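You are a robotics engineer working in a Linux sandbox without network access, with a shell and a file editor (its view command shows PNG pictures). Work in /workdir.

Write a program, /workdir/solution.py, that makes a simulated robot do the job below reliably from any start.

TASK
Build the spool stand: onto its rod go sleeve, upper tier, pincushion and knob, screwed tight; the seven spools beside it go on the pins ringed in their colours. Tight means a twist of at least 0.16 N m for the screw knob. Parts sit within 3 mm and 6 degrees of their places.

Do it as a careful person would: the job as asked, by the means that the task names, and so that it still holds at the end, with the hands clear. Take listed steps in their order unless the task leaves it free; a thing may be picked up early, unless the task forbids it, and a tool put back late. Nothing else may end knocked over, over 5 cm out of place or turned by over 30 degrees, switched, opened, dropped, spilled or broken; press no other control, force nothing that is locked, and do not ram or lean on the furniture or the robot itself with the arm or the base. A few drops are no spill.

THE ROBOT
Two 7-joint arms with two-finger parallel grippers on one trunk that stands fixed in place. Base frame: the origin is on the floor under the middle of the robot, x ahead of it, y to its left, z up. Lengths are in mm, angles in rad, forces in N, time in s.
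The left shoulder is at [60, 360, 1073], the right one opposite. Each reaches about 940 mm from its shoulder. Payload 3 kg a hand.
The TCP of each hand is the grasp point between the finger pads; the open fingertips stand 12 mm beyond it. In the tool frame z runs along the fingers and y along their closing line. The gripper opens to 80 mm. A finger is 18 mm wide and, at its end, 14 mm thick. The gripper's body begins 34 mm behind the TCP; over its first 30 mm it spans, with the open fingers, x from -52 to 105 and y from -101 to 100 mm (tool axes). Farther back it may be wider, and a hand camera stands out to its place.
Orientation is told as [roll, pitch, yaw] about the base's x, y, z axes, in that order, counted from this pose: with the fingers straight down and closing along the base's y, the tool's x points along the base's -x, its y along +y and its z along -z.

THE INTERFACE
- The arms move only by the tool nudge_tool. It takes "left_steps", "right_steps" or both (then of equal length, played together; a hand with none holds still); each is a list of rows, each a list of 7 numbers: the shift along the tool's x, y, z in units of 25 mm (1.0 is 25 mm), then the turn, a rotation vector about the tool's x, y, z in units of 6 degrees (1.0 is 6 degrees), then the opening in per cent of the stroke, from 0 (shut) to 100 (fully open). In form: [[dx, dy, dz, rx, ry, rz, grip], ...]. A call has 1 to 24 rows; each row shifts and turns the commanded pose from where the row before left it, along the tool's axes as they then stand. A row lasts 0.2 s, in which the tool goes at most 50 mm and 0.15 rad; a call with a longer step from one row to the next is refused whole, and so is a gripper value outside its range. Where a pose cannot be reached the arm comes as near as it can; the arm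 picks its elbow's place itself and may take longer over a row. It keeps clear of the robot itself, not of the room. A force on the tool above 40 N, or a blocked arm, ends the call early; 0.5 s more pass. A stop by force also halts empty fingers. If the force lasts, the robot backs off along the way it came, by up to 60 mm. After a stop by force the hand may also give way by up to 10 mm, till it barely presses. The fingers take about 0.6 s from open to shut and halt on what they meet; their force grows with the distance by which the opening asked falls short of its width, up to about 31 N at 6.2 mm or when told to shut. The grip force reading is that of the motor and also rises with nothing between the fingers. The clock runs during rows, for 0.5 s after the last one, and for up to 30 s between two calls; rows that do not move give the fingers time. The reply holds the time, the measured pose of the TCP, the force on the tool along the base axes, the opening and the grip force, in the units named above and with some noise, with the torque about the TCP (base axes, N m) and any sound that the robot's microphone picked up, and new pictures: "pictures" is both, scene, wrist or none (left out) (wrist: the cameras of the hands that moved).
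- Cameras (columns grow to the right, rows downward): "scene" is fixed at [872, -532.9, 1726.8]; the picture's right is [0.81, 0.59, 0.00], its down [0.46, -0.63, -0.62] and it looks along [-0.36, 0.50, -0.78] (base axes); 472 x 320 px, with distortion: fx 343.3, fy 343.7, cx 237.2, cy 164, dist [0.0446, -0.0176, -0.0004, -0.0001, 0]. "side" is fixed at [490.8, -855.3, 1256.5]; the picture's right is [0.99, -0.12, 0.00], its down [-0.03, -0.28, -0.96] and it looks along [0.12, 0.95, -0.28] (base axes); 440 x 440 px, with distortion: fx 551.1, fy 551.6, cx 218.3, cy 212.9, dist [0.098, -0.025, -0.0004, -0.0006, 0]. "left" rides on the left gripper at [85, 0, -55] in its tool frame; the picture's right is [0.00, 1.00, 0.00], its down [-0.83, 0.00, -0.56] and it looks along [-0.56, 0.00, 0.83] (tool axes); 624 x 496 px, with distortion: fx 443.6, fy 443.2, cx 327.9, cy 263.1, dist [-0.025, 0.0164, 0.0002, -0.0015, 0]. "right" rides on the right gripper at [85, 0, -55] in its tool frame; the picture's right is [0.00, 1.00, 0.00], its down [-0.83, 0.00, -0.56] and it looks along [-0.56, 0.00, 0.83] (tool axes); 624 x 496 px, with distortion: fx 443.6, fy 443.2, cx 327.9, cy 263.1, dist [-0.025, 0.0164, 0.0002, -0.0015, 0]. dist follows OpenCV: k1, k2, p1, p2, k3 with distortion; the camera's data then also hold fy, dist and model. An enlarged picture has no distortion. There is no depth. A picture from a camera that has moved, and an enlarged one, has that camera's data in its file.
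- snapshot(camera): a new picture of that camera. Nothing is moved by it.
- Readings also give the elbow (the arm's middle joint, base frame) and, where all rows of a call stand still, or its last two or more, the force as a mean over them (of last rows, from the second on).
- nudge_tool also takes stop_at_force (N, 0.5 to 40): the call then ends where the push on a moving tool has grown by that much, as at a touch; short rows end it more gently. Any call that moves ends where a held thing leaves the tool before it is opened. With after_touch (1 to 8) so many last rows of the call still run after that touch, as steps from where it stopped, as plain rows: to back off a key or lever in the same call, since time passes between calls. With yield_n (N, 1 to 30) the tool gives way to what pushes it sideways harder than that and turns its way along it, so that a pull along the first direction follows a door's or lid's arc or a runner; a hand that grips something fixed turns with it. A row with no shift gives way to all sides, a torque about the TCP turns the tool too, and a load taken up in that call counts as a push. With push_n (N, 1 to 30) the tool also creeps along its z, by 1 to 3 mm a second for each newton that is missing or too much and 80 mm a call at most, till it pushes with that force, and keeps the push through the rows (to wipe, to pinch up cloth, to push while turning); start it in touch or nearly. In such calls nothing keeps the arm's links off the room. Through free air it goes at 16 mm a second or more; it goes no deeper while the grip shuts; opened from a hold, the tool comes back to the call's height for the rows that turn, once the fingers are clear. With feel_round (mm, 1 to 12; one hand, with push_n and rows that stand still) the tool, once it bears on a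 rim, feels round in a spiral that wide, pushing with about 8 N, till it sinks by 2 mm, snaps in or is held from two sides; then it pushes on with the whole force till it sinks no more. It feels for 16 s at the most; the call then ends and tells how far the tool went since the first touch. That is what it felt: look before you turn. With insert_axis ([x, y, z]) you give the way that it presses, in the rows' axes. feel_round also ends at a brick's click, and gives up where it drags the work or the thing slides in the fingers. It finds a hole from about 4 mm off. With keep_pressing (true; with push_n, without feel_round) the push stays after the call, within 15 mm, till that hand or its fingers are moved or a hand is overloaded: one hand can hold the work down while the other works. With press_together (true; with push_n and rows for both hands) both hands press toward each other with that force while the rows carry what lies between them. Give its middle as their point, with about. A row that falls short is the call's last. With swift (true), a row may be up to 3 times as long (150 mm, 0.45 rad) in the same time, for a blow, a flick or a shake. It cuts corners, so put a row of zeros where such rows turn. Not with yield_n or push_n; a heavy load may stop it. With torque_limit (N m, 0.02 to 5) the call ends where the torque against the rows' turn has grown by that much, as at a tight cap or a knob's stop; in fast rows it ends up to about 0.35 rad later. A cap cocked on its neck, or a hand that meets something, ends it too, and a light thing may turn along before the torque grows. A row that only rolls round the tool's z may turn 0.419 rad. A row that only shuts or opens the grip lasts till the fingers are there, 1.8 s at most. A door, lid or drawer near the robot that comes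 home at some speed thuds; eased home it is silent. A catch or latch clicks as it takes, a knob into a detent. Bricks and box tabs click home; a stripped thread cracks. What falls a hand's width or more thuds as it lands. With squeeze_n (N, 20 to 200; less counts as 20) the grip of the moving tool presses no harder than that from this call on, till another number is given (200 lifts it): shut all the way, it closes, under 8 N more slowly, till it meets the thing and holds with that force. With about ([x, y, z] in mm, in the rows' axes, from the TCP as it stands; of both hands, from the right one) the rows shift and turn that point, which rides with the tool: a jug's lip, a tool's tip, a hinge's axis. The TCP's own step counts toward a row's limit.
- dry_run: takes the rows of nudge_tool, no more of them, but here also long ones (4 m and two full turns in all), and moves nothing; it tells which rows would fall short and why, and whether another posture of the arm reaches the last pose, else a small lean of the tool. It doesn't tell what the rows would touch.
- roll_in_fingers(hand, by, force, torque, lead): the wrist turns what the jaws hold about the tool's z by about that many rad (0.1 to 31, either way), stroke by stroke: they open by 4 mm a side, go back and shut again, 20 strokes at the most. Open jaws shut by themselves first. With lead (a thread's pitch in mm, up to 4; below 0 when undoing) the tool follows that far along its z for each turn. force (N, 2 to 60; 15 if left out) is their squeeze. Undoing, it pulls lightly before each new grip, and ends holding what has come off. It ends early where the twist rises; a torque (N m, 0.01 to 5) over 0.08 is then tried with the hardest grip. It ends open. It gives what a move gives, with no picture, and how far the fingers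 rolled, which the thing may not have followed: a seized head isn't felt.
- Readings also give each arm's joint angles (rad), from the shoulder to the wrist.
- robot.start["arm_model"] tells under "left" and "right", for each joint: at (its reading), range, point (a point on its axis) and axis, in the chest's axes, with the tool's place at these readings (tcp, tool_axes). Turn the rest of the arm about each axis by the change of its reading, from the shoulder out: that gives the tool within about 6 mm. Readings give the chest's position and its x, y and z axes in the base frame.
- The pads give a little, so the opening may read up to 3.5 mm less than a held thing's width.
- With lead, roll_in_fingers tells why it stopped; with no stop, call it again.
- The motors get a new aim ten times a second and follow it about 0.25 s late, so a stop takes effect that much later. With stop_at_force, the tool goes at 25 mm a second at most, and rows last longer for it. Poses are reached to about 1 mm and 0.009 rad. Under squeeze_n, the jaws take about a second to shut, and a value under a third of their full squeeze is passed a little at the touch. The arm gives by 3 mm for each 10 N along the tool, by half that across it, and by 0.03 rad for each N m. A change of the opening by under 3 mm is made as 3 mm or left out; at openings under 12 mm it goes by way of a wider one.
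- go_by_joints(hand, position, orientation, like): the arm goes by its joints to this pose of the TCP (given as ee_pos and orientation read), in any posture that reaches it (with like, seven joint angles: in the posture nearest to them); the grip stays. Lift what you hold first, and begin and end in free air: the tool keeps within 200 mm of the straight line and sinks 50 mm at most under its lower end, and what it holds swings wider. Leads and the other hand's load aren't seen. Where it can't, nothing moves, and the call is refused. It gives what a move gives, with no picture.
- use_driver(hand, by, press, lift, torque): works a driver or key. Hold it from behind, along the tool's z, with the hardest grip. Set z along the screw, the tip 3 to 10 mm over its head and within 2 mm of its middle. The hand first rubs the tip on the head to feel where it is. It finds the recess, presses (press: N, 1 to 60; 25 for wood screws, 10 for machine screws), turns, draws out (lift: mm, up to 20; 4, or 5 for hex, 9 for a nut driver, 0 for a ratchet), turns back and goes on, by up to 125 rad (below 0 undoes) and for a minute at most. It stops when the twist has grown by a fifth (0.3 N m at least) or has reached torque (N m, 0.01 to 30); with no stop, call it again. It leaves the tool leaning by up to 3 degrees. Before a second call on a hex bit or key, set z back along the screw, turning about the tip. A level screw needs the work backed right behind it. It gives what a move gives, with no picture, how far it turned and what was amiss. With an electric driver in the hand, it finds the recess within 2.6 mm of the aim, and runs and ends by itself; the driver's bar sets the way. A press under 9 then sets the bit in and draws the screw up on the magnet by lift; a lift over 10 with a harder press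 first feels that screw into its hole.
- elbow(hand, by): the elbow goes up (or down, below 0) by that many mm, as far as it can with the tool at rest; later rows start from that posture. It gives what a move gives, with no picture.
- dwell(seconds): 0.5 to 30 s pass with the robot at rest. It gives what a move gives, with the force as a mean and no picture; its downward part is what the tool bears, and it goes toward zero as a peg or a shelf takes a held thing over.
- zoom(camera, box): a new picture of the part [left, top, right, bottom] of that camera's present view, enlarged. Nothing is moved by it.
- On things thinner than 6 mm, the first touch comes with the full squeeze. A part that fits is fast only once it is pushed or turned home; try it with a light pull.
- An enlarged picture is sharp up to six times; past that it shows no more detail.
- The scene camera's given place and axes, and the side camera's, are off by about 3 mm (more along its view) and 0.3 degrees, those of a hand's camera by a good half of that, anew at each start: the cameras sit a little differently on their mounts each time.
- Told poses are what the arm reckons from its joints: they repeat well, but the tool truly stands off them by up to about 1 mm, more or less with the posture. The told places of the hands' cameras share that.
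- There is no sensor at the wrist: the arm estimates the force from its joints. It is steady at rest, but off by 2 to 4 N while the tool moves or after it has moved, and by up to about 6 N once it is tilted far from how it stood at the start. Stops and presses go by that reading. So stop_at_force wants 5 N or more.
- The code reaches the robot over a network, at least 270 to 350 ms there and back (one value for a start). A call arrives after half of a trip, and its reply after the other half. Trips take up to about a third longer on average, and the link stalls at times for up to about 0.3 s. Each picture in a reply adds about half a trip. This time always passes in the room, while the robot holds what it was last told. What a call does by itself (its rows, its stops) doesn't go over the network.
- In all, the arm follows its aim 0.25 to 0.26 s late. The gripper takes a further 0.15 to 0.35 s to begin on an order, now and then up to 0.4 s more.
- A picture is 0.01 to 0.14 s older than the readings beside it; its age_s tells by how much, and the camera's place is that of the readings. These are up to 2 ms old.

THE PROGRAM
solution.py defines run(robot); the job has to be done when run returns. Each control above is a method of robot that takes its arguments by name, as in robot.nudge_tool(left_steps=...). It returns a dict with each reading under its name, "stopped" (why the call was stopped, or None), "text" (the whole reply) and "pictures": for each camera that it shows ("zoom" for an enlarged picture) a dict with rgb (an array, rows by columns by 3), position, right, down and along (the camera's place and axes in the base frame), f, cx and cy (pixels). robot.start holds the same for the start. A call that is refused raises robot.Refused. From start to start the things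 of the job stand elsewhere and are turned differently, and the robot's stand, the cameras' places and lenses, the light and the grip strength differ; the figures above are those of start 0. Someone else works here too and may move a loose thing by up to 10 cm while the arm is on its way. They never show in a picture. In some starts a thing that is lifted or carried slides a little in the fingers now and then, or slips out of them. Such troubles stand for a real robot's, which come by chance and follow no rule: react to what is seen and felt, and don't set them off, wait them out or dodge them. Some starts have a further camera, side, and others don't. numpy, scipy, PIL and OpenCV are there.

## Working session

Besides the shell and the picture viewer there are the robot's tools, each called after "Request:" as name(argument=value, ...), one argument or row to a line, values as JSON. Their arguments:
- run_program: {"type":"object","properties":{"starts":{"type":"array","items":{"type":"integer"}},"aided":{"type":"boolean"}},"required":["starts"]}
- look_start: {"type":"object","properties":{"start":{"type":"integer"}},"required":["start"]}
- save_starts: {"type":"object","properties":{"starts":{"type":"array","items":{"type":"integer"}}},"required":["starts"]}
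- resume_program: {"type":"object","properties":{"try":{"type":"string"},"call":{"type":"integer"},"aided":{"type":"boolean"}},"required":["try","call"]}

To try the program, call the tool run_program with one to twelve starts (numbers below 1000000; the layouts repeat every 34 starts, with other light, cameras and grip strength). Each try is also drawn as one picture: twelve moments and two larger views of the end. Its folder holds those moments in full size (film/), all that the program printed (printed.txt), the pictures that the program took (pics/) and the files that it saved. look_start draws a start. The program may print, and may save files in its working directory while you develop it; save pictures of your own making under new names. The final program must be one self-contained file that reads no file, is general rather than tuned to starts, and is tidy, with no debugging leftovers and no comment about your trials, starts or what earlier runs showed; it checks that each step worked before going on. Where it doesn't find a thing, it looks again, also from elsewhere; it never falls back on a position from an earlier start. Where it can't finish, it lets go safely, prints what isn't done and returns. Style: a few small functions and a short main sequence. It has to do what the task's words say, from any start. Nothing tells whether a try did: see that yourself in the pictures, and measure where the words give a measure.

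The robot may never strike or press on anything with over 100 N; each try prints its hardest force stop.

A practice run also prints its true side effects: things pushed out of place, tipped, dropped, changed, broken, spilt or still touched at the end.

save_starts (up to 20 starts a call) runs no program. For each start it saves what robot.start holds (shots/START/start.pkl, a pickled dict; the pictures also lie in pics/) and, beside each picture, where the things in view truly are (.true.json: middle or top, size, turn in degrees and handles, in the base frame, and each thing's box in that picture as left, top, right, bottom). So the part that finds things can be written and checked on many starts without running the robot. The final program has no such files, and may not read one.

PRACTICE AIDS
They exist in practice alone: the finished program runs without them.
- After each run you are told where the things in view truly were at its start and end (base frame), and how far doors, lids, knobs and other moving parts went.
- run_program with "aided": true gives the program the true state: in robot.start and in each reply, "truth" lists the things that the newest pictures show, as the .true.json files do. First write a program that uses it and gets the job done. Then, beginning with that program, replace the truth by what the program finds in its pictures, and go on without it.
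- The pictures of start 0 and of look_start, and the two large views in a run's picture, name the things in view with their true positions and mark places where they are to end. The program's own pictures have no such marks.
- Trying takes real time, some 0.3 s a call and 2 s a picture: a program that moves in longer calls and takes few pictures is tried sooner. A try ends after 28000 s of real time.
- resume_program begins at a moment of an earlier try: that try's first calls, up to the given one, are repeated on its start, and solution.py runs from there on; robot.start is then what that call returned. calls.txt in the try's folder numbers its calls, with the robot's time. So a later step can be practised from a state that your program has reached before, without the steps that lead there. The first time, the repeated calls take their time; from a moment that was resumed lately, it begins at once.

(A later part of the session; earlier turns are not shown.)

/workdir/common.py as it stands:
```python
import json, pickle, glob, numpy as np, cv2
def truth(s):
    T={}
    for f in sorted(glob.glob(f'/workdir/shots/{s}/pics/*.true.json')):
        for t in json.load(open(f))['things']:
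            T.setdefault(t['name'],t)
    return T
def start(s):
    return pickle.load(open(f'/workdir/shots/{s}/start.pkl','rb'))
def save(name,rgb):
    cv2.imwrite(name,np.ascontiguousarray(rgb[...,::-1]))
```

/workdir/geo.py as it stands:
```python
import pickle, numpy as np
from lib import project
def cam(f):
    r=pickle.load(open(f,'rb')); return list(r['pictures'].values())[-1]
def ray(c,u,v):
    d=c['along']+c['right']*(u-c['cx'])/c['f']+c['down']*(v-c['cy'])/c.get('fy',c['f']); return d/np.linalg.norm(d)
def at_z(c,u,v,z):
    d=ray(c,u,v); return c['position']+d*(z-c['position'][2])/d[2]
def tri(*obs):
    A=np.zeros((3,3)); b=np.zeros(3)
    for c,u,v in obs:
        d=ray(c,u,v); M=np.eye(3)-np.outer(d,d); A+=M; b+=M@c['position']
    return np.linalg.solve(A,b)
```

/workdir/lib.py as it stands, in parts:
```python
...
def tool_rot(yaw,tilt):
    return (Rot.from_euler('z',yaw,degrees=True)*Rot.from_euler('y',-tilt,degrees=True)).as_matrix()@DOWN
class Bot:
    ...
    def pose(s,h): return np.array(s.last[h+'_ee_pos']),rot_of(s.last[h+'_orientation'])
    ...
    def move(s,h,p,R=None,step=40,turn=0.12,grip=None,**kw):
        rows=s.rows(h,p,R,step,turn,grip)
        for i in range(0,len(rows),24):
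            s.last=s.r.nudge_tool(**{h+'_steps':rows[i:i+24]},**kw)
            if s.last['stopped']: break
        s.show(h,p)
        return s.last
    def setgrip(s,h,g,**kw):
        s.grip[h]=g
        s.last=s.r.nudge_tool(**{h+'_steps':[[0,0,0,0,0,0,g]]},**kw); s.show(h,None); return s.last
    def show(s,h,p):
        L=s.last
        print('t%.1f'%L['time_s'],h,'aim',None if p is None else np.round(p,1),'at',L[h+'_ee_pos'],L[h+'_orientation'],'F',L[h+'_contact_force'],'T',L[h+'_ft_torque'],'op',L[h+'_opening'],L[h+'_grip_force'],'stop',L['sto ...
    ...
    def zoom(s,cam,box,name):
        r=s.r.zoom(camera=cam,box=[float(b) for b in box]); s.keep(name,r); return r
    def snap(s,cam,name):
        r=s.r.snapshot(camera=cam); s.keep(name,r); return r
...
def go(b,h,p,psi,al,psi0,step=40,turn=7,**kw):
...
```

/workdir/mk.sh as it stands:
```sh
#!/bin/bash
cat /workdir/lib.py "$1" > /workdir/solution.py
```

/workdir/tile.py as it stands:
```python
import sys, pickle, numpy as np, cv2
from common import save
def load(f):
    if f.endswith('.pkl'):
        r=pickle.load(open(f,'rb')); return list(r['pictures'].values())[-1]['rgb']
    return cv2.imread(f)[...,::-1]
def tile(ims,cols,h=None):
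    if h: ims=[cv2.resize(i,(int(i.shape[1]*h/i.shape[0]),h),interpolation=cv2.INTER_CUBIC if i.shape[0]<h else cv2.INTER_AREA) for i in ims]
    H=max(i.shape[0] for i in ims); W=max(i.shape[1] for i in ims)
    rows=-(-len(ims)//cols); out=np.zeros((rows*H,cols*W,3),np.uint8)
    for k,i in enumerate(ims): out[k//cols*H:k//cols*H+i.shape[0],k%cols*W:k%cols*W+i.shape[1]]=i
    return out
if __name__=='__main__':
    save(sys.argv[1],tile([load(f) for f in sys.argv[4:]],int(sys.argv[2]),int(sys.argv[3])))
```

Request:
run_program(
  starts=[0],
  aided=true,
)

```text
start 0: the program ran to its end; ended at 111 s after 68 calls; force stops 0; side effects: none; picture: runs/006_start0/film.png
truly, at the start (base frame, mm): spool stand base middle [690.0, 30.0, 996.0], turned -90.0 degrees; brass sleeve middle [565.0, -236.0, 937.0], turned -67.0 degrees; upper tier middle [697.0, -151.0, 940.0], turned -145.0 degrees; pincushion middle [658.0, -355.0, 921.0], turned -8.0 degrees; red cotton spool middle [597.0, 172.0, 932.0], turned -151.0 degrees; blue cotton spool middle [727.0, 160.0, 932.0], turned -106.0 degrees; yellow cotton spool middle [671.0, 282.0, 932.0], turned -108.0 degrees; white cotton spool middle [878.0, -5.0, 932.0], turned 139.0 degrees; green cotton spool middle [773.0, 238.0, 932.0], turned 57.0 degrees; orange cotton spool middle [579.0, 80.0, 932.0], turned -56.0 degrees; purple cotton spool middle [787.0, 141.0, 932.0], turned 72.0 degrees; screw knob middle [799.0, 47.0, 919.0], turned 61.0 degrees; vacuum pump knob middle [920.0, 130.0, 1103.0], slid to -0.0 (shut 0.0, open 42.0); bobbin winder crank middle [825.0, 380.0, 961.0], turned to 0.0 degrees (shut 0.0, open 360.0); vacuum treat jar lid middle [918.0, 130.0, 1035.0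], turned to -0.0 degrees (shut 0.0, open 100.0); vacuum release button middle [920.0, 92.0, 1035.0], slid to -0.0 (shut 0.0, open 3.0)
truly, at the end (base frame, mm): spool stand base middle [690.0, 30.0, 996.0], turned -90.0 degrees; brass sleeve middle [564.0, -236.0, 937.0], turned -69.0 degrees; upper tier middle [697.0, -151.0, 940.0], turned -145.0 degrees; pincushion middle [658.0, -355.0, 921.0], turned -8.0 degrees; red cotton spool middle [597.0, 172.0, 932.0], turned -151.0 degrees; blue cotton spool middle [727.0, 160.0, 932.0], turned -106.0 degrees; yellow cotton spool middle [670.0, 284.0, 932.0], turned -101.0 degrees; white cotton spool middle [878.0, -5.0, 932.0], turned 139.0 degrees; green cotton spool middle [773.0, 238.0, 932.0], turned 57.0 degrees; orange cotton spool middle [579.0, 80.0, 932.0], turned -56.0 degrees; purple cotton spool middle [787.0, 141.0, 932.0], turned 72.0 degrees; screw knob middle [799.0, 47.0, 919.0], turned 61.0 degrees; bobbin winder crank middle [825.0, 380.0, 961.0], turned to 0.0 degrees (shut 0.0, open 360.0); winder bobbin cup middle [895.0, 345.0, 958.0], turned to 0.0 degrees (shut 0.0, open 360.0); vacuum pump knob middle [920.0, 130.0, 1103.0], slid to -0.0 (shut 0.0, open 42.0); vacuum treat jar lid middle [918.0, 130.0, 1035.0], turned to -0.0 degrees (shut 0.0, open 100.0)
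truly, parts that move: vacuum pump knob slides from 0 (shut) to 42 (open) mm: -0 at the start, -0 to -0 on the way, -0 at the end; bobbin winder crank turns from 0 (shut) to 360 (open) degrees: 0 at the start, 0 to 0 on the way, 0 at the end; vacuum treat jar lid turns from 0 (shut) to 100 (open) degrees: -0 at the start, -0 to -0 on the way, -0 at the end; vacuum release button slides from 0 (shut) to 3 (open) mm: -0 at the start, -0 to -0 on the way, -0 at the end; winder bobbin cup turns from 0 (shut) to 360 (open) degrees: 0 at the start, 0 to 0 on the way, 0 at the end; thread drawer slides from 0 (shut) to 361 (open) mm: 0 at the start, 0 to 0 on the way, 0 at the end
 -0.9, 0.1] T [0.08, -0.17, -0.04] op 31.4 31.4 stop None
    TRUTH [670.0, 282.0, 933.0] 1 [32.0, 30.0, 45.0] [910.0, 955.0]
t81.1 left aim [671. 282. 985.] at [670.8, 281.5, 985.2] [-0.005, 0.871, 2.789] F [-0.8, -0.6, -0.4] T [-0.04, 0.11, -0.1] op 31.4 31.2 stop None
    TRUTH [670.0, 282.0, 973.0] 1 [32.0, 30.0, 45.0] [950.0, 996.0]
t83.0 left aim [671.  282.  945.5] at [670.6, 282.6, 945.1] [-0.004, 0.871, 2.791] F [-0.5, 0.5, 0.6] T [-0.03, -0.08, -0.11] op 31.4 30.9 stop None
t84.8 left aim None at [670.8, 282.5, 945.3] [-0.005, 0.871, 2.789] F [-0.5, 1.1, 0.7] T [-0.15, -0.04, -0.12] op 79.9 0.1 stop None
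    TRUTH [670.0, 284.0, 932.0] 0 [32.0, 30.0, 45.0] [910.0, 955.0]
t86.6 left aim [ 671.  282. 1095.] at [671.4, 282.8, 1094.8] [0.012, 0.871, 2.805] F [0.5, -0.6, -0.3] T [0.01, 0.11, -0.15] op 79.9 0.1 stop None
t93.4 right aim [ 500. -236. 1200.] at [500.0, -236.3, 1199.9] [0.003, 0.0, 2.968] F [-0.5, 0.3, -1.8] T [-0.05, -0.13, 0.1] op 79.9 0.0 stop None
t96.9 right aim [ 565. -236. 1106.] at [564.9, -235.2, 1106.3] [-0.019, 1.222, 3.125] F [2.3, 1.5, 1.2] T [-0.15, 0.11, 0.09] op 79.9 0.1 stop None
t98.5 right aim [ 565. -236. 1016.] at [565.1, -236.7, 1015.9] [0.005, 1.218, -3.136] F [2.0, 1.5, 1.9] T [-0.21, 0.16, 0.07] op 79.9 0.1 stop None
t100.7 right aim [ 565. -236.  956.] at [564.4, -235.7, 955.7] [0.007, 1.218, -3.135] F [2.2, 0.7, 2.9] T [-0.18, 0.24, 0.27] op 79.9 0.1 stop None
t101.8 right aim [ 565. -236.  956.] at [566.0, -236.4, 955.9] [-0.009, 1.225, 3.135] F [2.1, 0.8, 2.9] T [-0.21, 0.32, 0.19] op 79.9 0.1 stop None
t103.4 right aim None at [565.9, -236.4, 956.0] [-0.009, 1.225, 3.133] F [2.3, 0.8, 3.1] T [-0.19, 0.3, 0.19] op 14.8 30.7 stop None
    TRUTH [565.0, -237.0, 937.0] 0 [16.0, 15.0, 54.0] [910.0, 964.0]
t105.1 right aim [ 565. -236.  996.] at [564.2, -236.3, 995.7] [0.007, 1.227, -3.135] F [1.1, 0.4, -0.5] T [-0.18, -0.01, 0.15] op 14.8 31.2 stop None
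    TRUTH [564.0, -237.0, 977.0] 0 [16.0, 15.0, 54.0] [950.0, 1004.0]
t106.9 right aim [ 565.  -236.   956.5] at [565.2, -235.4, 956.9] [0.005, 1.216, -3.137] F [1.3, 0.7, 0.2] T [-0.17, 0.06, 0.24] op 14.8 31.0 stop None
t108.6 right aim None at [565.3, -235.4, 957.2] [0.005, 1.216, -3.138] F [1.5, 0.8, 0.9] T [-0.16, 0.08, 0.22] op 79.7 0.0 stop None
    TRUTH [564.0, -236.0, 937.0] 0 [16.0, 15.0, 54.0] [910.0, 964.0]
t110.4 right aim [ 565. -236. 1106.] at [564.1, -236.7, 1105.7] [-0.007, 1.22, 3.134] F [3.2, 0.7, 1.7] T [-0.16, 0.16, 0.1] op 79.7 0.0 stop None
```

```bash
cd /workdir; d=runs/006_start0; head -16 $d/printed.txt | cut -c1-200; grep -A0 TRUTH $d/printed.txt | head -12; sed -n 17,28p $d/printed.txt | cut -c1-150; python3 tile.py v/a.png 3 400 $d/s0.pkl $d/s20.pkl $d/s35.pkl $d/s-50.pkl $d/sl-70.pkl $d/s20_pre.pkl
```

```text
resolution
0 [539.2, 184.7, 1175.3] [0.0, 0.0, 0.0]
0 [539.2, 184.7, 1175.3] [0.0, 0.0, 0.0]
0.3 [539.2, 184.7, 1175.3] [0.0, 0.0, 0.0]
0.3 [539.2, 184.7, 1175.3] [0.0, 0.0, 0.0]
0.3 [538.3, 184.8, 1175.3] [0.0, 0.0, 0.0]
0.3 [538.3, 185.0, 1175.2] [0.0, 0.0, 0.0]
-0.3 [538.3, 185.0, 1175.2] [0.0, 0.0, 0.0]
-0.3 [538.3, 185.0, 1175.2] [0.0, 0.0, 0.0]
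-0.3 [538.3, 185.0, 1175.2] [0.0, 0.0, 0.0]
1 [538.3, 185.0, 1175.2] [0.0, 0.0, 0.0]
1 [536.4, 185.1, 1174.9] [0.0, 0.0, 0.0]
-1 [538.0, 185.0, 1174.9] [0.0, 0.0, 0.0]
-1 [538.6, 184.7, 1175.4] [0.0, 0.0, 0.0]
0 [538.7, 184.5, 1175.2] [0.0, 0.0, 0.0]
t16.9 left aim [ 671.  282. 1095.] at [671.4, 281.9, 1095.2] [-0.002, 0.002, -0.002] F [-1.4, -1.3, 0.1] T [-0.04, 0.06, 0.08] op 79.9 0.1 stop None
    TRUTH [671.0, 282.0, 933.0] 0 [32.0, 30.0, 45.0] [910.0, 955.0]
--
    TRUTH [670.0, 282.0, 972.0] 0 [32.0, 30.0, 45.0] [950.0, 995.0]
--
    TRUTH [671.0, 283.0, 932.0] 0 [32.0, 30.0, 45.0] [910.0, 955.0]
--
    TRUTH [670.0, 282.0, 933.0] 1 [32.0, 30.0, 45.0] [910.0, 955.0]
--
    TRUTH [669.0, 283.0, 972.0] 1 [32.0, 30.0, 45.0] [949.0, 995.0]
--
    TRUTH [669.0, 283.0, 932.0] 0 [32.0, 30.0, 45.0] [910.0, 955.0]
--
t18.3 left aim [ 671.  282. 1005.] at [670.7, 282.6, 1005.2] [0.0, 0.0, 0.0] F [-0.1, -0.2, 0.0] T [-0.13, -0.11, -0.06] op 79.9 0.0 stop None
t20.7 left aim [671. 282. 945.] at [671.2, 282.2, 945.4] [0.0, 0.0, 0.0] F [0.7, -0.2, -0.3] T [-0.09, 0.11, -0.17] op 79.9 0.1 stop None
t21.8 left aim [671. 282. 945.] at [671.3, 282.2, 945.2] [0.0, 0.0, 0.0] F [0.9, -0.2, -0.5] T [-0.1, 0.12, -0.16] op 79.9 0.0 stop None
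t23.5 left aim None at [671.4, 282.1, 944.8] [0.0, 0.0, 0.0] F [0.1, -0.4, -0.7] T [-0.06, 0.12, -0.16] op 30.4 31.0 stop None
    TRUTH [671.0, 282.0, 933.0] 0 [32.0, 30.0, 45.0] [910.0, 955.0]
t25.1 left aim [671. 282. 985.] at [670.6, 281.8, 983.9] [0.0, 0.0, 0.0] F [0.7, -0.1, -0.2] T [-0.12, -0.03, -0.12] op 30.4 31.0 stop None
    TRUTH [670.0, 282.0, 972.0] 0 [32.0, 30.0, 45.0] [950.0, 995.0]
t26.9 left aim [671.  282.  945.5] at [671.7, 282.5, 945.4] [0.0, 0.002, 0.0] F [-0.2, -0.5, 0.5] T [-0.02, 0.1, -0.07] op 30.4 30.9 stop None
t28.8 left aim None at [671.7, 282.6, 945.9] [0.0, 0.0, 0.0] F [-0.2, -0.6, 0.5] T [-0.05, 0.17, -0.08] op 79.7 0.0 stop None
    TRUTH [671.0, 283.0, 932.0] 0 [32.0, 30.0, 45.0] [910.0, 955.0]
t30.6 left aim [ 671.  282. 1095.] at [670.1, 281.4, 1096.0] [0.0, 0.0, 0.0] F [0.1, -0.4, -1.7] T [-0.13, -0.09, -0.26] op 79.7 0.0 stop None
t32.7 left aim [ 671.  282. 1095.] at [671.1, 281.9, 1094.7] [0.002, -0.351, -0.524] F [0.5, -0.2, -0.1] T [-0.14, 0.1, -0.08] op 79.7 0.1 stop None
```

View /workdir/v/a.png

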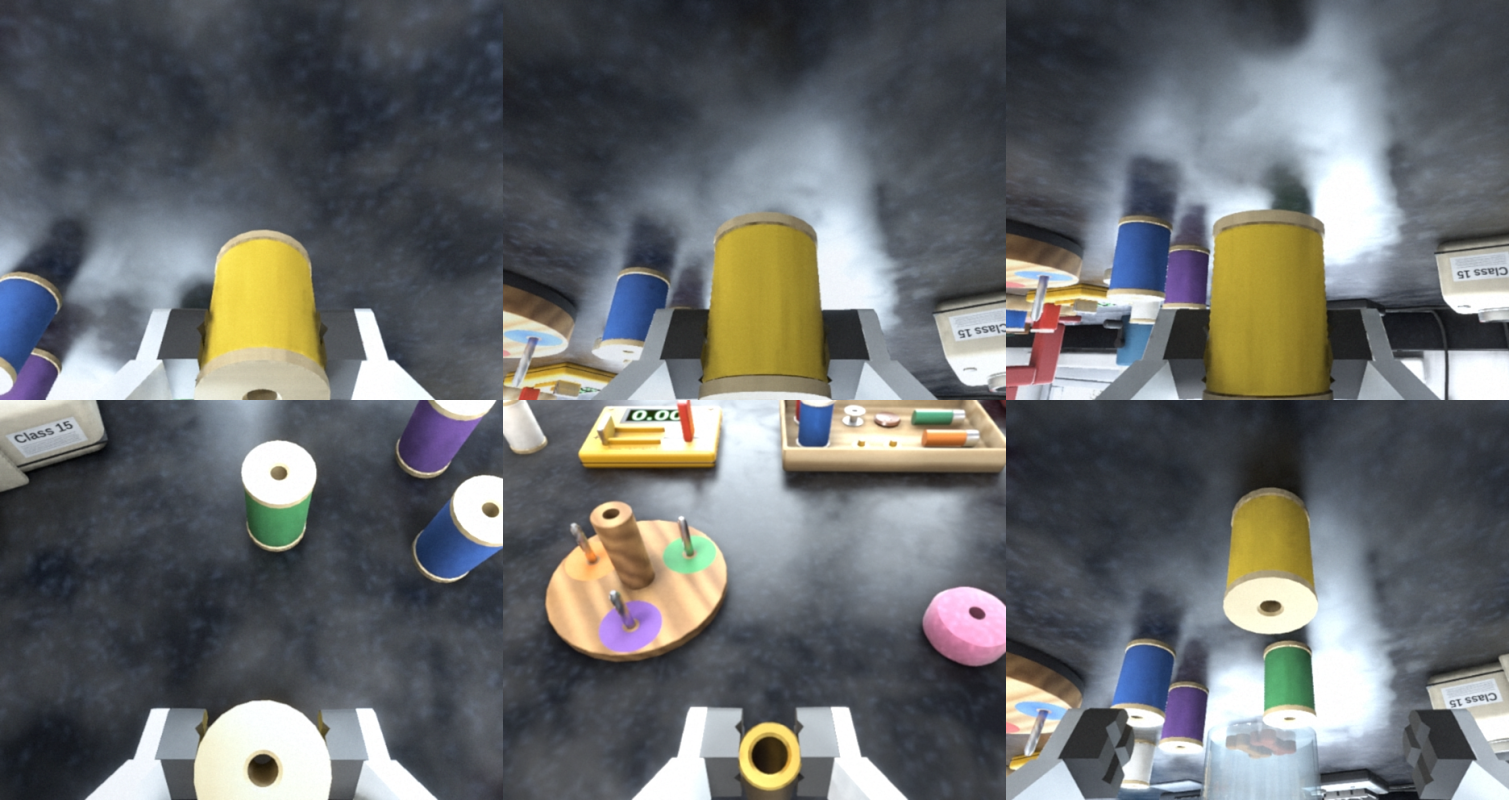

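```bash
cd /workdir
python3 - <<'EOF'
from geo import *
np.set_printoptions(precision=1,suppress=True)
from lib import tool_rot
d='runs/004_start0/'
def plane(c,u,v,tcp,R,axis,val):
    r=ray(c,u/2,v/2); n=R[:,axis]; t=(val+(tcp-c['position'])@n)/(r@n); return R.T@(c['position']+t*r-tcp)
c=cam(d+'z_hand0.pkl'); tcp=np.array([540.3,-99.9,999.8]); R=tool_rot(0,0)
print('hand0')
for n,u,v,y in [('tipL',481,778,-54),('tipR',527,778,-54),('body botL',460,688,-100),('body botR',562,688,-100),('body topL',432,520,-100),('body topR',577,500,-100),('box top',625,513,-18),('box bot',625,600,-18),('cube left',212,548,-12.5),('cube bot',250,602,-12.5),('cube right',298,565,-12.5),('cube top',266,508,12.5),('stalk a',280,530,0),('stalk b',415,480,0),('l7 L',378,400,0),('l7 R',600,400,0),('l7 top',490,335,-44),('l6 bottom',290,328,-70),('l6 left',190,190,-70),('l6 centre',348,202,-85),('l6 right',602,200,0)]:
    print(n,plane(c,u,v,tcp,R,1,y))
c=cam(d+'z_hand90.pkl'); tcp=np.array([540.4,-100.3,1100.8]); R=tool_rot(90,0)
print('hand90')
for n,u,v,x in [('tip in',1207,679,9),('tip out',1167,679,9),('pad top',1205,620,9),('elbow out',1165,630,9),('root out',1130,580,10),('root in',1168,580,10),('root top',1130,552,10),('body L',1022,530,18),('body R',1617,520,18),('body top',1100,325,15),('l7 L',1183,300,0),('l7 R',1450,190,0),('l7 bot',1300,325,44),('handle end',1587,280,0),('handle top',1420,205,30),('cable',1003,330,0),('cable top',1050,268,0),('cubeL',1300,450,100),('cubeR',1385,450,100),('stalkL',1317,425,80),('stalkR',1350,425,80)]:
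    print(n,plane(c,u-880,v,tcp,R,0,x))
c=cam(d+'z_hand-90.pkl'); tcp=np.array([540.7,-99.8,1100.9]); R=tool_rot(-90,0)
for n,u,v,x in [('box bl',400,1412,-52),('box tr',501,1298,-52)]:
    print(n,plane(c,u,v-880,tcp,R,0,x))
EOF
```

```text
hand0
tipL [  8.8 -54.   12.1]
tipR [ -8.9 -54.   13. ]
body botL [  18.3 -100.   -39.7]
body botR [ -17.9 -100.   -38.2]
body topL [  26.6 -100.  -100.7]
body topR [ -23.5 -100.  -106.3]
box top [-51.4 -18.  -81.8]
box bot [-51.5 -18.  -46.5]
cube left [108.2 -12.5 -71.3]
cube bot [ 94.9 -12.5 -49.2]
cube right [ 75.8 -12.5 -63.5]
cube top [ 88.3  12.5 -80.7]
stalk a [ 82.6   0.  -74.6]
stalk b [ 29.4   0.  -93.2]
l7 L [  42.8    0.  -125.2]
l7 R [ -43.8    0.  -123.3]
l7 top [   2.   -44.  -155.8]
l6 bottom [  72.9  -70.  -163.2]
l6 left [ 104.2  -70.  -210.2]
l6 centre [  51.4  -85.  -206.8]
l6 right [ -44.6    0.  -200.4]
hand90
tip in [ 9.  40.5 11.9]
tip out [ 9.  54.1 11.5]
pad top [ 9.  40.5 -8.7]
elbow out [ 9.  54.1 -5.5]
root out [ 10.   65.2 -23.1]
root in [ 10.   52.5 -22.8]
root top [ 10.   64.8 -32.6]
body L [ 18.   99.5 -41.9]
body R [ 18.  -99.4 -41.5]
body top [  15.    71.4 -107.4]
l7 L [  -0.    44.3 -114.3]
l7 R [  -0.   -44.5 -149.2]
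l7 bot [  44.     8.4 -108.8]
handle end [  -0.   -91.  -119.9]
handle top [  30.   -31.2 -144.8]
cable [  -0.   103.3 -105.1]
cable top [  -0.    87.1 -124.8]
cubeL [100.   12.3 -76.6]
cubeR [100.  -12.7 -76.2]
stalkL [ 80.    5.9 -81.6]
stalkR [ 80.   -4.1 -81.4]
box bl [-52.  -16.7 -44.8]
box tr [-52.   15.8 -80.3]
```

```bash
mkdir -p /workdir/src; cd /workdir; cat > src/a_head.py <<'EOF'
"""Builds the spool stand.

Both hand cameras survey the counter. Each part is then moved by a grip that is planned
against a model of the arm and of everything seen, lined up by eye, lowered under a
force guard and checked in its seat. Lengths are in mm, angles in degrees unless noted.
"""
from dataclasses import dataclass, field
from itertools import permutations

import cv2
import numpy as np
from scipy import ndimage
from scipy.optimize import linear_sum_assignment
from scipy.spatial.transform import Rotation

UP = np.array([0.0, 0.0, 1.0])
POINTING_DOWN = np.diag([-1.0, 1.0, -1.0])
HANDS = ("left", "right")

EOF
cat > src/b_kin.py <<'EOF'

# ---------------------------------------------------------------- poses and kinematics
# A pose is [x, y, z, yaw, tilt]. The closing line stays level; the tilt swings the
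# fingers away from the camera's side (above 0) or toward it (below 0).

def heading(yaw):
    """Level unit vectors at these bearings."""
    a = np.radians(yaw)
    return np.stack([np.cos(a), np.sin(a), np.zeros_like(a)], -1)


def bearing(v):
    return np.degrees(np.arctan2(v[..., 1], v[..., 0]))


def wrap(angle):
    return (angle + 180.0) % 360.0 - 180.0


def tool_axes(poses):
    """Rotation matrices of the tool at these poses."""
    poses = np.asarray(poses, float)
    ahead, tilt = heading(poses[..., 3]), np.radians(poses[..., 4:5])
    sin, cos = np.sin(tilt), np.cos(tilt)
    return np.stack([-cos * ahead - sin * UP, np.cross(UP, ahead), sin * ahead - cos * UP], -1)


def steps_between(a, b, stride, turn):
    gap = np.abs(np.asarray(b) - a)
    return int(max(1, np.ceil(np.max(np.linalg.norm(gap[..., :3], axis=-1)) / stride),
                   np.ceil(np.max(np.linalg.norm(gap[..., 3:], axis=-1)) / turn)))


class Kinematics:
    """One arm's joint chain; every method works on a batch of postures."""

    def __init__(self, model, chest):
        self.at = np.array(model["at"])
        self.low, self.high = np.array(model["range"]).T
        self.points = np.array(model["point"]) + chest
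        self.axes = np.array(model["axis"]) / np.linalg.norm(model["axis"], axis=1)[:, None]
        self.tcp = np.array(model["tcp"]) + chest
        self.tool = np.array(model["tool_axes"]).T
        self.shoulder = self.points[0]

    def forward(self, q):
        """TCP, tool axes, joint points and joint axes."""
        turn, shift = np.tile(np.eye(3), (len(q), 1, 1)), np.zeros((len(q), 3))
        points, axes = [], []
        for point, axis, angle in zip(self.points, self.axes, (q - self.at).T):
            points.append(turn @ point + shift)
            axes.append(turn @ axis)
            skew, angle = np.cross(np.eye(3), axis), angle[:, None, None]
            turn = turn @ (np.eye(3) + np.sin(angle) * skew + (1 - np.cos(angle)) * (skew @ skew))
            shift = points[-1] - turn @ point
        return turn @ self.tcp + shift, turn @ self.tool, np.stack(points, 1), np.stack(axes, 1)

    def track(self, q, poses, rounds=2):
        """Postures at the poses by least joint motion, as the arm moves, and the miss in mm."""
        goal = tool_axes(poses)
        for left in range(rounds, -1, -1):
            tcp, tool, points, axes = self.forward(q)
            error = np.concatenate([(poses[:, :3] - tcp) / 1000,
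                                    0.5 * np.cross(tool, goal, axis=1).sum(2)], 1)
            if not left:
                return q, 1000 * np.linalg.norm(error * [1, 1, 1, 0.2, 0.2, 0.2], axis=1)
            jacobian = np.concatenate([np.cross(axes, (tcp[:, None] - points) / 1000), axes], 2)
            gram = jacobian.transpose(0, 2, 1) @ jacobian + 2e-5 * np.eye(6)
            step = (jacobian @ np.linalg.solve(gram, error[..., None]))[..., 0]
            q = q + step * np.minimum(1, 0.35 / (np.abs(step).max(1, keepdims=True) + 1e-9))

    def follow(self, q, start, end, stride=45.0, turn=14.0):
        """Yields pose, posture and ease (below 0: out of reach) along straight moves."""
        count = steps_between(start, end, stride, turn)
        for i in range(1, count + 1):
            poses = start + (end - start) * i / count
            q, miss = self.track(q, poses, 4 if i == count else 2)
            yield poses, q, np.where(miss < (1 if i == count else 12), self.ease(q), -1.0)

    def ease(self, q):
        """Radians to spare before a joint limit or a stretched elbow."""
        spare = np.minimum(q - self.low, self.high - q).min(1) - 0.06
        return np.minimum(spare, q[:, 3] - 0.6)

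    def spheres(self, q):
        """Centres and radii of balls that cover the wrist and forearm."""
        tcp, tool, points, axes = self.forward(q)
        wrist, across, back = points[:, 4], axes[:, 5], -tool[:, :, 2]
        forearm = axes[:, 4] * np.sign(np.sum(axes[:, 4] * (points[:, 3] - wrist), 1))[:, None]
        balls = [(tcp + back * d, 47) for d in (165, 205, 235)]
        balls += [(wrist + forearm * d, 58) for d in (0, 70, 150, 230, 310, 384)]
        balls += [(wrist + forearm * d + across * s, 48) for d in (0, 90) for s in (-70, 70)]
        return np.stack([c for c, _ in balls], 1), np.array([r for _, r in balls], float)


# ---------------------------------------------------------------- clearance

def outline(corners, y_from, y_to, spacing=4.0):
    """Bars [x, z, y_from, y_to] along the tool's y that trace a line in its x-z plane."""
    bars = []
    for a, b in zip(corners[:-1], corners[1:]):
        count = int(np.ceil(np.hypot(b[0] - a[0], b[1] - a[1]) / spacing))
        bars += [[x, z, y_from, y_to] for x, z in np.linspace(a, b, count, endpoint=False)]
    return bars + [[*corners[-1], y_from, y_to]]


HAND_BODY = np.array(
    outline([(-31, -107), (-25, -70), (-19, -34), (19, -34), (25, -70), (31, -107)], -102, 102, 6)
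    + outline([(-52, -82), (-52, -45), (-22, -45)], -17, 17, 5)
    + outline([(87, -82), (109, -70), (95, -48), (74, -62), (87, -82)], -13, 13, 7)
    + outline([(78, -70), (28, -87)], -6, 6, 6)
    + outline([(-44, -150), (-44, -108)], -20, 20, 14) + outline([(44, -150), (44, -108)], -20, 20, 14)
    + outline([(-33, -145), (-33, -108), (33, -108), (33, -145)], -92, 100, 22))


def finger_bars(opening):
    half = opening / 2
    tip, root = [(-9, -9), (-9, 12), (9, 12), (9, -9)], [(-10, -34), (-10, -16), (10, -16), (10, -34)]
    return np.array(outline(tip, half, half + 15, 7) + outline(tip, -half - 15, -half, 7)
                    + outline(root, half + 6, half + 26, 10) + outline(root, -half - 26, -half - 6, 10))


def gap(beside, above):
    """Distance to a post from the level gap to its side and the height over its top."""
    return np.where((beside > 0) & (above > 0), np.hypot(beside, above), np.maximum(beside, above))


def bars_clearance(bars, poses, posts):
    """Least distance from the bars, at each pose, to upright posts [x, y, radius, top]."""
    poses, posts = poses.astype(np.float32), np.asarray(posts, np.float32).reshape(-1, 4)
    x, z, y_from, y_to = bars.astype(np.float32).T
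    tilt, yaw = np.radians(poses[:, 4:5]), np.radians(poses[:, 3:4])
    ahead = z * np.sin(tilt) - x * np.cos(tilt)
    height = poses[:, 2:3] - z * np.cos(tilt) - x * np.sin(tilt)
    least = np.full(len(poses), 99.0)
    for px, py, radius, top in posts:
        dx, dy = px - poses[:, 0:1], py - poses[:, 1:2]
        near = np.flatnonzero(np.hypot(dx, dy)[:, 0] < radius + 200)
        forward, side = (dx * np.cos(yaw) + dy * np.sin(yaw))[near], (dy * np.cos(yaw) - dx * np.sin(yaw))[near]
        beside = np.hypot(ahead[near] - forward, side - np.clip(side, y_from, y_to)) - radius
        least[near] = np.minimum(least[near], gap(beside, height[near] - top).min(1, initial=99))
    return least


def balls_clearance(centres, radii, posts):
    posts = np.asarray(posts, float).reshape(-1, 4)
    beside = np.linalg.norm(centres[:, :, None, :2] - posts[:, :2], axis=3) - posts[:, 2]
    return (gap(beside, centres[:, :, None, 2] - posts[:, 3]) - radii[:, None]).min((1, 2), initial=99)

EOF
cat > feas.py <<'EOF'
import sys,time
exec(open('src/a_head.py').read()+open('src/b_kin.py').read())
from common import *
def setup(s):
    d=start(s); T=truth(s); K={h:Kinematics(d['arm_model'][h],np.array(d['chest position'])) for h in HANDS}
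    return d,T,K
def home(K,h):
    k=K[h]; sg=1 if h=='left' else -1
    q=np.array([[0,-0.3,0,1.98,0,1.46,0]],float)
    p=k.forward(q)[0][0]; return q,np.array([*p,0,0])
def cands(K,h,p,tilts,posts,opening,dz=0):
    k=K[h]; q0,p0=home(K,h)
    yaws=np.arange(-110,250,10) if h=='right' else np.arange(-240,120,10)
    P=np.array([[*p,y,t] for y in yaws for t in tilts],float)
    c=bars_clearance(np.vstack([HAND_BODY,finger_bars(opening)]),P,posts)
    keep=c>2; P=P[keep]; c=c[keep]
    if not len(P): return P,c,c
    q=np.repeat(q0,len(P),0); mid=P.copy(); mid[:,2]+=dz; mid[:,:2]=P[:,:2]
    a=np.tile(p0,(len(P),1)); ease=np.full(len(P),9.)
    for b in (mid,P):
        for _,q,e in k.follow(q,a,b): ease=np.minimum(ease,e)
        a=b
    cs,r=k.spheres(q); c=np.minimum(c,balls_clearance(cs,r,posts))
    return P,c,ease
if __name__=='__main__':
  for s in range(34):
    d,T,K=setup(s); b=T['spool stand base']; B=np.array([*b['centre'][:2],0.]); yaw=b['yaw']
    pins=[B+47*heading(yaw+45.+90*i) for i in range(4)]
    table=[[B[0],B[1],5000,910]]
    base=[[*B[:2],68,932],[*B[:2],4,1082]]
    def rep(p,tilts,posts,op,dz,need=3.5):
        out=''
        for h in HANDS:
            P,c,e=cands(K,h,p,tilts,posts,op,dz); ok=(c>need)&(e>0) if len(P) else np.array([],bool)
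            out+=h[0].upper()+'%d/%d '%((ok&(P[:,4]>=0)).sum(),(ok&(P[:,4]<0)).sum()) if len(P) else h[0]+'- '
        return out
    line='%2d (%d,%d) '%(s,B[0],B[1])
    line+='sleeve '+rep(B+[0,0,978],[-70,-75,-80],table+[base[0]]+[[*p[:2],3,964] for p in pins]+[[*B[:2],4,1082]],24,160,2)+'|'
    for i,p in enumerate(pins):
        posts=table+base+[[*B[:2],7.8,986]]+[[*o[:2],16,977] for j,o in enumerate(pins) if j!=i]
        line+=' '+rep(p+[0,0,970],[0,5,10,15,20,25,30,35,40,-20,-35,-50,-60],posts,38,60)+'|'
    line+=' knob '+rep(B+[0,0,1092],[0],table,40,20)+' tier '+rep(B+[0,0,1040],[35,40,45,-35,-50],table+base,30,110,2)
    print(line,flush=True)
EOF
time python3 feas.py
```

```text
 0 (690,30) sleeve L0/30 R0/28 | L6/2 R47/16 | L58/19 R0/0 | L86/33 R50/28 | L50/34 R86/34 | knob L32/0 R33/0  tier L39/18 R38/17 
 1 (690,-70) sleeve L0/27 R0/31 | L0/0 R64/22 | L39/16 R12/5 | L86/36 R50/37 | L51/24 R86/31 | knob L0/0 R32/0  tier L36/17 R39/19 
 2 (642,-70) sleeve L0/29 R0/32 | L83/36 R42/38 | L48/34 R82/31 | L2/1 R80/30 | L51/16 R24/12 | knob L32/0 R32/0  tier L38/18 R41/21 
 3 (606,-73) sleeve L0/30 R0/36 | L65/23 R43/20 | L84/35 R42/41 | L45/37 R84/29 | L7/3 R84/36 | knob L32/0 R32/0  tier L38/19 R44/23 
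 4 (724,31) sleeve L0/23 R0/20 | L21/10 R61/18 | L16/6 R0/0 | L84/34 R32/17 | L73/40 R84/36 | knob L32/0 R0/0  tier L38/17 R34/15 
 5 (777,-75) sleeve L0/20 R0/21 | L29/18 R86/34 | L0/0 R26/12 | L6/5 R0/0 | L86/39 R62/28 | knob L0/0 R0/0  tier L23/11 R34/14 
 6 (725,-118) sleeve L0/24 R0/28 | L84/37 R56/39 | L32/20 R84/33 | L0/0 R51/18 | L15/10 R11/4 | knob L0/0 R32/0  tier L26/12 R39/17 
 7 (663,26) sleeve L0/29 R0/29 | L42/28 R86/34 | L14/3 R43/16 | L80/27 R14/6 | L84/30 R59/38 | knob L32/0 R32/0  tier L40/19 R38/18 
 8 (643,-47) sleeve L0/27 R0/32 | L6/1 R77/26 | L65/20 R24/13 | L86/34 R48/39 | L45/32 R86/33 | knob L32/0 R32/0  tier L38/18 R40/21 
 9 (803,-115) sleeve L0/13 R0/20 | L2/3 R82/30 | L0/0 R3/1 | L8/5 R3/1 | L60/33 R79/36 | knob L0/0 R0/0  tier L12/6 R32/13 
10 (707,38) sleeve L0/27 R0/25 | L3/0 R31/13 | L52/16 R0/0 | L80/29 R52/26 | L47/30 R80/32 | knob L32/0 R33/0  tier L38/17 R34/16 
11 (672,-46) sleeve L0/26 R0/29 | L81/30 R60/37 | L39/19 R82/30 | L1/0 R47/15 | L69/21 R21/11 | knob L32/0 R32/0  tier L38/17 R39/19 
12 (644,28) sleeve L0/30 R0/29 | L38/26 R80/31 | L23/6 R41/13 | L79/27 R15/8 | L79/25 R58/36 | knob L32/0 R32/0  tier L39/20 R39/20 
13 (712,-193) sleeve L0/21 R0/28 | L75/35 R50/39 | L19/17 R83/30 | L0/0 R68/25 | L1/3 R16/9 | knob L0/0 R32/0  tier L20/9 R41/18 
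14 (779,-12) sleeve L0/21 R0/21 | L12/7 R0/0 | L84/37 R52/23 | L46/22 R84/37 | L0/0 R14/10 | knob L0/0 R0/0  tier L28/12 R29/13 
15 (638,-146) sleeve L0/26 R0/34 | L84/35 R47/41 | L49/21 R84/31 | L0/0 R82/31 | L43/16 R41/22 | knob L0/0 R32/0  tier L34/16 R44/23 
16 (750,-34) sleeve L0/23 R0/23 | L0/0 R30/16 | L22/11 R0/0 | L83/35 R56/29 | L47/23 R83/35 | knob L0/0 R0/0  tier L30/14 R36/16 
17 (667,-54) sleeve L0/27 R0/30 | L0/0 R62/21 | L59/21 R16/11 | L83/34 R52/40 | L43/23 R83/34 | knob L32/0 R32/0  tier L39/18 R40/20 
18 (745,-84) sleeve L0/22 R0/25 | L38/21 R86/33 | L0/0 R38/16 | L14/9 R2/0 | L86/35 R57/34 | knob L0/0 R33/0  tier L27/13 R38/16 
19 (733,23) sleeve L0/24 R0/23 | L0/0 R32/15 | L37/15 R0/0 | L84/35 R53/25 | L54/30 R84/35 | knob L32/0 R0/0  tier L36/16 R34/15 
20 (725,-122) sleeve L0/24 R0/28 | L15/10 R12/4 | L86/37 R56/38 | L33/18 R86/32 | L0/0 R55/17 | knob L0/0 R32/0  tier L25/13 R39/17 
21 (504,408) sleeve L0/47 R0/19 | L63/17 R11/11 | L44/36 R50/26 | L49/36 R0/0 | L80/27 R0/0 | knob L32/0 R0/0  tier L58/33 R11/4 
22 (780,-133) sleeve L0/16 R0/21 | L3/6 R84/34 | L0/0 R18/9 | L6/6 R4/1 | L66/35 R70/39 | knob L0/0 R32/0  tier L14/8 R36/15 
23 (640,20) sleeve L0/30 R0/31 | L81/29 R18/11 | L79/26 R61/37 | L36/26 R82/32 | L26/8 R45/13 | knob L32/0 R32/0  tier L40/20 R39/20 
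24 (764,14) sleeve L0/23 R0/20 | L82/33 R56/23 | L48/21 R80/32 | L0/0 R11/7 | L28/13 R0/0 | knob L0/0 R0/0  tier L32/14 R30/13 
25 (673,-74) sleeve L0/26 R0/29 | L47/26 R84/33 | L0/0 R68/24 | L47/17 R16/11 | L84/35 R49/40 | knob L32/0 R32/0  tier L36/17 R40/18 
26 (687,-8) sleeve L0/27 R0/28 | L46/14 R2/0 | L86/34 R46/28 | L55/35 R86/32 | L6/1 R66/22 | knob L33/0 R32/0  tier L37/17 R39/18 
27 (753,-125) sleeve L0/18 R0/24 | L0/0 R49/16 | L2/0 R2/1 | L73/35 R50/29 | L32/19 R82/28 | knob L0/0 R32/0  tier L22/11 R38/16 
28 (690,-120) sleeve L0/26 R0/33 | L0/0 R67/23 | L30/14 R18/10 | L86/36 R51/40 | L43/20 R86/32 | knob L0/0 R32/0  tier L30/15 R40/19 
29 (753,29) sleeve L0/22 R0/23 | L0/0 R19/10 | L32/16 R0/0 | L84/35 R49/23 | L55/27 R84/36 | knob L0/0 R0/0  tier L33/15 R30/14 
30 (763,-215) sleeve L0/12 R0/24 | L0/0 R10/2 | L35/25 R57/38 | L2/6 R84/29 | L0/0 R46/17 | knob L0/0 R32/0  tier L0/5 R40/16 
31 (792,-84) sleeve L0/15 R0/22 | L39/23 R86/31 | L0/0 R37/13 | L0/0 R0/0 | L60/29 R44/20 | knob L0/0 R0/0  tier L19/9 R31/13 
32 (794,80) sleeve L0/21 R0/15 | L83/33 R37/23 | L43/19 R61/29 | L0/0 R0/0 | L35/14 R0/0 | knob L0/0 R0/0  tier L30/13 R19/9 
33 (729,-5) sleeve L0/24 R0/25 | L0/0 R35/15 | L34/14 R0/0 | L86/34 R53/27 | L53/26 R86/34 | knob L32/0 R32/0  tier L34/15 R35/16 
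real	0m24.790s
user	0m24.019s
sys	0m0.327s
```

```bash
cd /workdir
python3 - <<'EOF'
from feas import *
np.set_printoptions(precision=2,suppress=True,linewidth=200)
d,T,K=setup(0); B=np.array([690,30,0.]); pins=[B+47*heading(-45.+90*i) for i in range(4)]
table=[[690,30,5000,910]]
others=[[*t['centre'][:2],t['size'][0]/2,t['foot_top_z'][1]] for n,t in T.items() if 'size' in t and 'base' not in n and 'sleeve' not in n]
P,c,e=cands(K,'right',B+[0,0,978],[-70,-75],table+[[690,30,68,932],[690,30,4,1082]]+[[*p[:2],3,964] for p in pins]+others,24,160)
print(np.c_[P[:,3:],c,e][(c>2)&(e>0)].tolist().__repr__()[:0]); print(np.c_[P[:,3:],c,e][(c>2)&(e>0)].T)
EOF
```

```text
[[-110.   -100.    -90.    -80.    -70.    -60.    120.    120.    130.    140.    150.    150.    160.    160.    170.    170.    180.    180.    190.    190.    200.    200.  ]
 [ -70.    -70.    -70.    -70.    -70.    -70.    -70.    -75.    -70.    -70.    -70.    -75.    -70.    -75.    -70.    -75.    -70.    -75.    -70.    -75.    -70.    -75.  ]
 [   7.53    6.33    7.4     6.23    7.53    4.83    4.83    2.06    3.41    3.41    4.83    2.06    7.53    4.81    7.77    4.45    8.06    4.7     7.77    4.45    7.53    4.81]
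 [   0.65    0.69    0.73    0.74    0.61    0.4     0.11    0.08    0.4     0.56    0.68    0.66    0.76    0.75    0.83    0.81    0.73    0.63    0.49    0.39    0.21    0.11]]
```

```bash
cd /workdir; cat > e1.py <<'EOF'
def run(robot):
    b=Bot(robot); h='right'; st={'psi':0}
    def tr(r,name):
        for t in r.get('truth',[]):
            if name in t['name']: print('    TRUTH',t['centre'],t['tilt'],t['yaw'],t['foot_top_z'])
    def g(p,psi,al,**kw):
        r=go(b,h,np.array(p,float),psi,al,st['psi'],**kw); st['psi']=psi; return r
    def extra(r): print('    ',[l for l in r['text'].split('\n') if not l.startswith(('left_','right_','chest','time','right joints'))])
    def xfer(name,xy,z,psi,al,psi2,z2,bottom,op):
        g([*xy,z+150],psi,al); b.setgrip(h,op); g([*xy,z+10],psi,al,step=25); g([*xy,z],psi,al,step=5)
        tr(b.setgrip(h,0,pictures='wrist'),name)
        zt=1082+bottom
        g([*xy,zt+15],psi,al,step=30)
        r=g([690,30,zt+15],psi2,al,pictures='both'); tr(r,name); b.keep(name+'_hover',r)
        g([690,30,zt+3],psi2,al,step=5); r=g([690,30,zt+3],psi2,al,pictures='wrist'); tr(r,name)
        r=g([690,30,z2-3],psi2,al,step=8,stop_at_force=6,pictures='both'); extra(r); tr(r,name)
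        if r['stopped'] and r[h+'_ee_pos'][2]>zt-6:
            ax=list(map(float,b.pose(h)[1].T@[0,0,-1]))
            b.last=r=robot.nudge_tool(right_steps=[[0,0,0,0,0,0,0]]*2,push_n=8,feel_round=4,insert_axis=ax,pictures='both'); b.show(h,None); extra(r); tr(r,name)
            p=b.pose(h)[0]
            if name!='knob': r=g([p[0],p[1],z2-3],psi2,al,step=8,stop_at_force=6,pictures='both'); extra(r); tr(r,name)
        if name=='knob': return
        tr(b.setgrip(h,op,pictures='both'),name)
        p=b.pose(h)[0]; g([p[0],p[1],1130],psi2,al,step=25)
    b.move('left',[400,400,1250],tool_rot(0,0))
    g([500,-236,1200],170,0)
    xfer('sleeve',(565,-236),956,180,-70,180,978,46,35)
    g([600,-100,1200],180,0); g([600,-100,1200],0,0)
    xfer('tier',(697,-151),963,0,35,30,1039,53,45)
    xfer('pincushion',(658,-355),926,0,0,20,1062,16,85)
    g([600,-100,1200],20,0)
    b.setgrip(h,70)
    # the knob is out of a vertical reach here: bring it nearer with the left hand
    h='left'; st['psi']=0
    b.move('right',[450,-400,1250],tool_rot(0,0))
    g([700,100,1200],-20,0)
    g([799,47,1130],20,10); b.setgrip(h,55); g([799,47,1000],20,10); g([799,47,926],20,10,step=10); tr(b.setgrip(h,0,pictures='wrist'),'knob')
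    g([799,47,1110],20,10); g([640,230,1110],0,10); g([640,230,926.5],0,10,step=15); b.setgrip(h,55); g([640,230,980],0,10); g([640,230,980],0,0)
    xfer('knob',(640,230),924,0,0,0,1090,14,55) if False else None
    g([640,230,924],0,0,step=10); tr(b.setgrip(h,0,pictures='wrist'),'knob')
    g([640,230,1115],0,0); r=g([690,30,1115],0,0,pictures='both'); b.keep('knob_hover',r); tr(r,'knob')
    g([690,30,1100],0,0,step=5); tr(g([690,30,1100],0,0,pictures='both'),'knob')
    r=g([690,30,1085],0,0,step=3,stop_at_force=5,pictures='both'); extra(r); tr(r,'knob')
    for i in range(4):
        b.last=r=robot.roll_in_fingers(hand=h,by=25,force=20,torque=0.22,lead=1.25); b.show(h,None); extra(r); print(r.keys())
        r=b.snap('side','k%d'%i); tr(r,'knob'); tr(r,'base')
        b.zoom('side',[230,120,330,220],'kz%d'%i)
        if 'twist' in b.last['text']: break
EOF
./mk.sh e1.py
```

```text
(no output)
```

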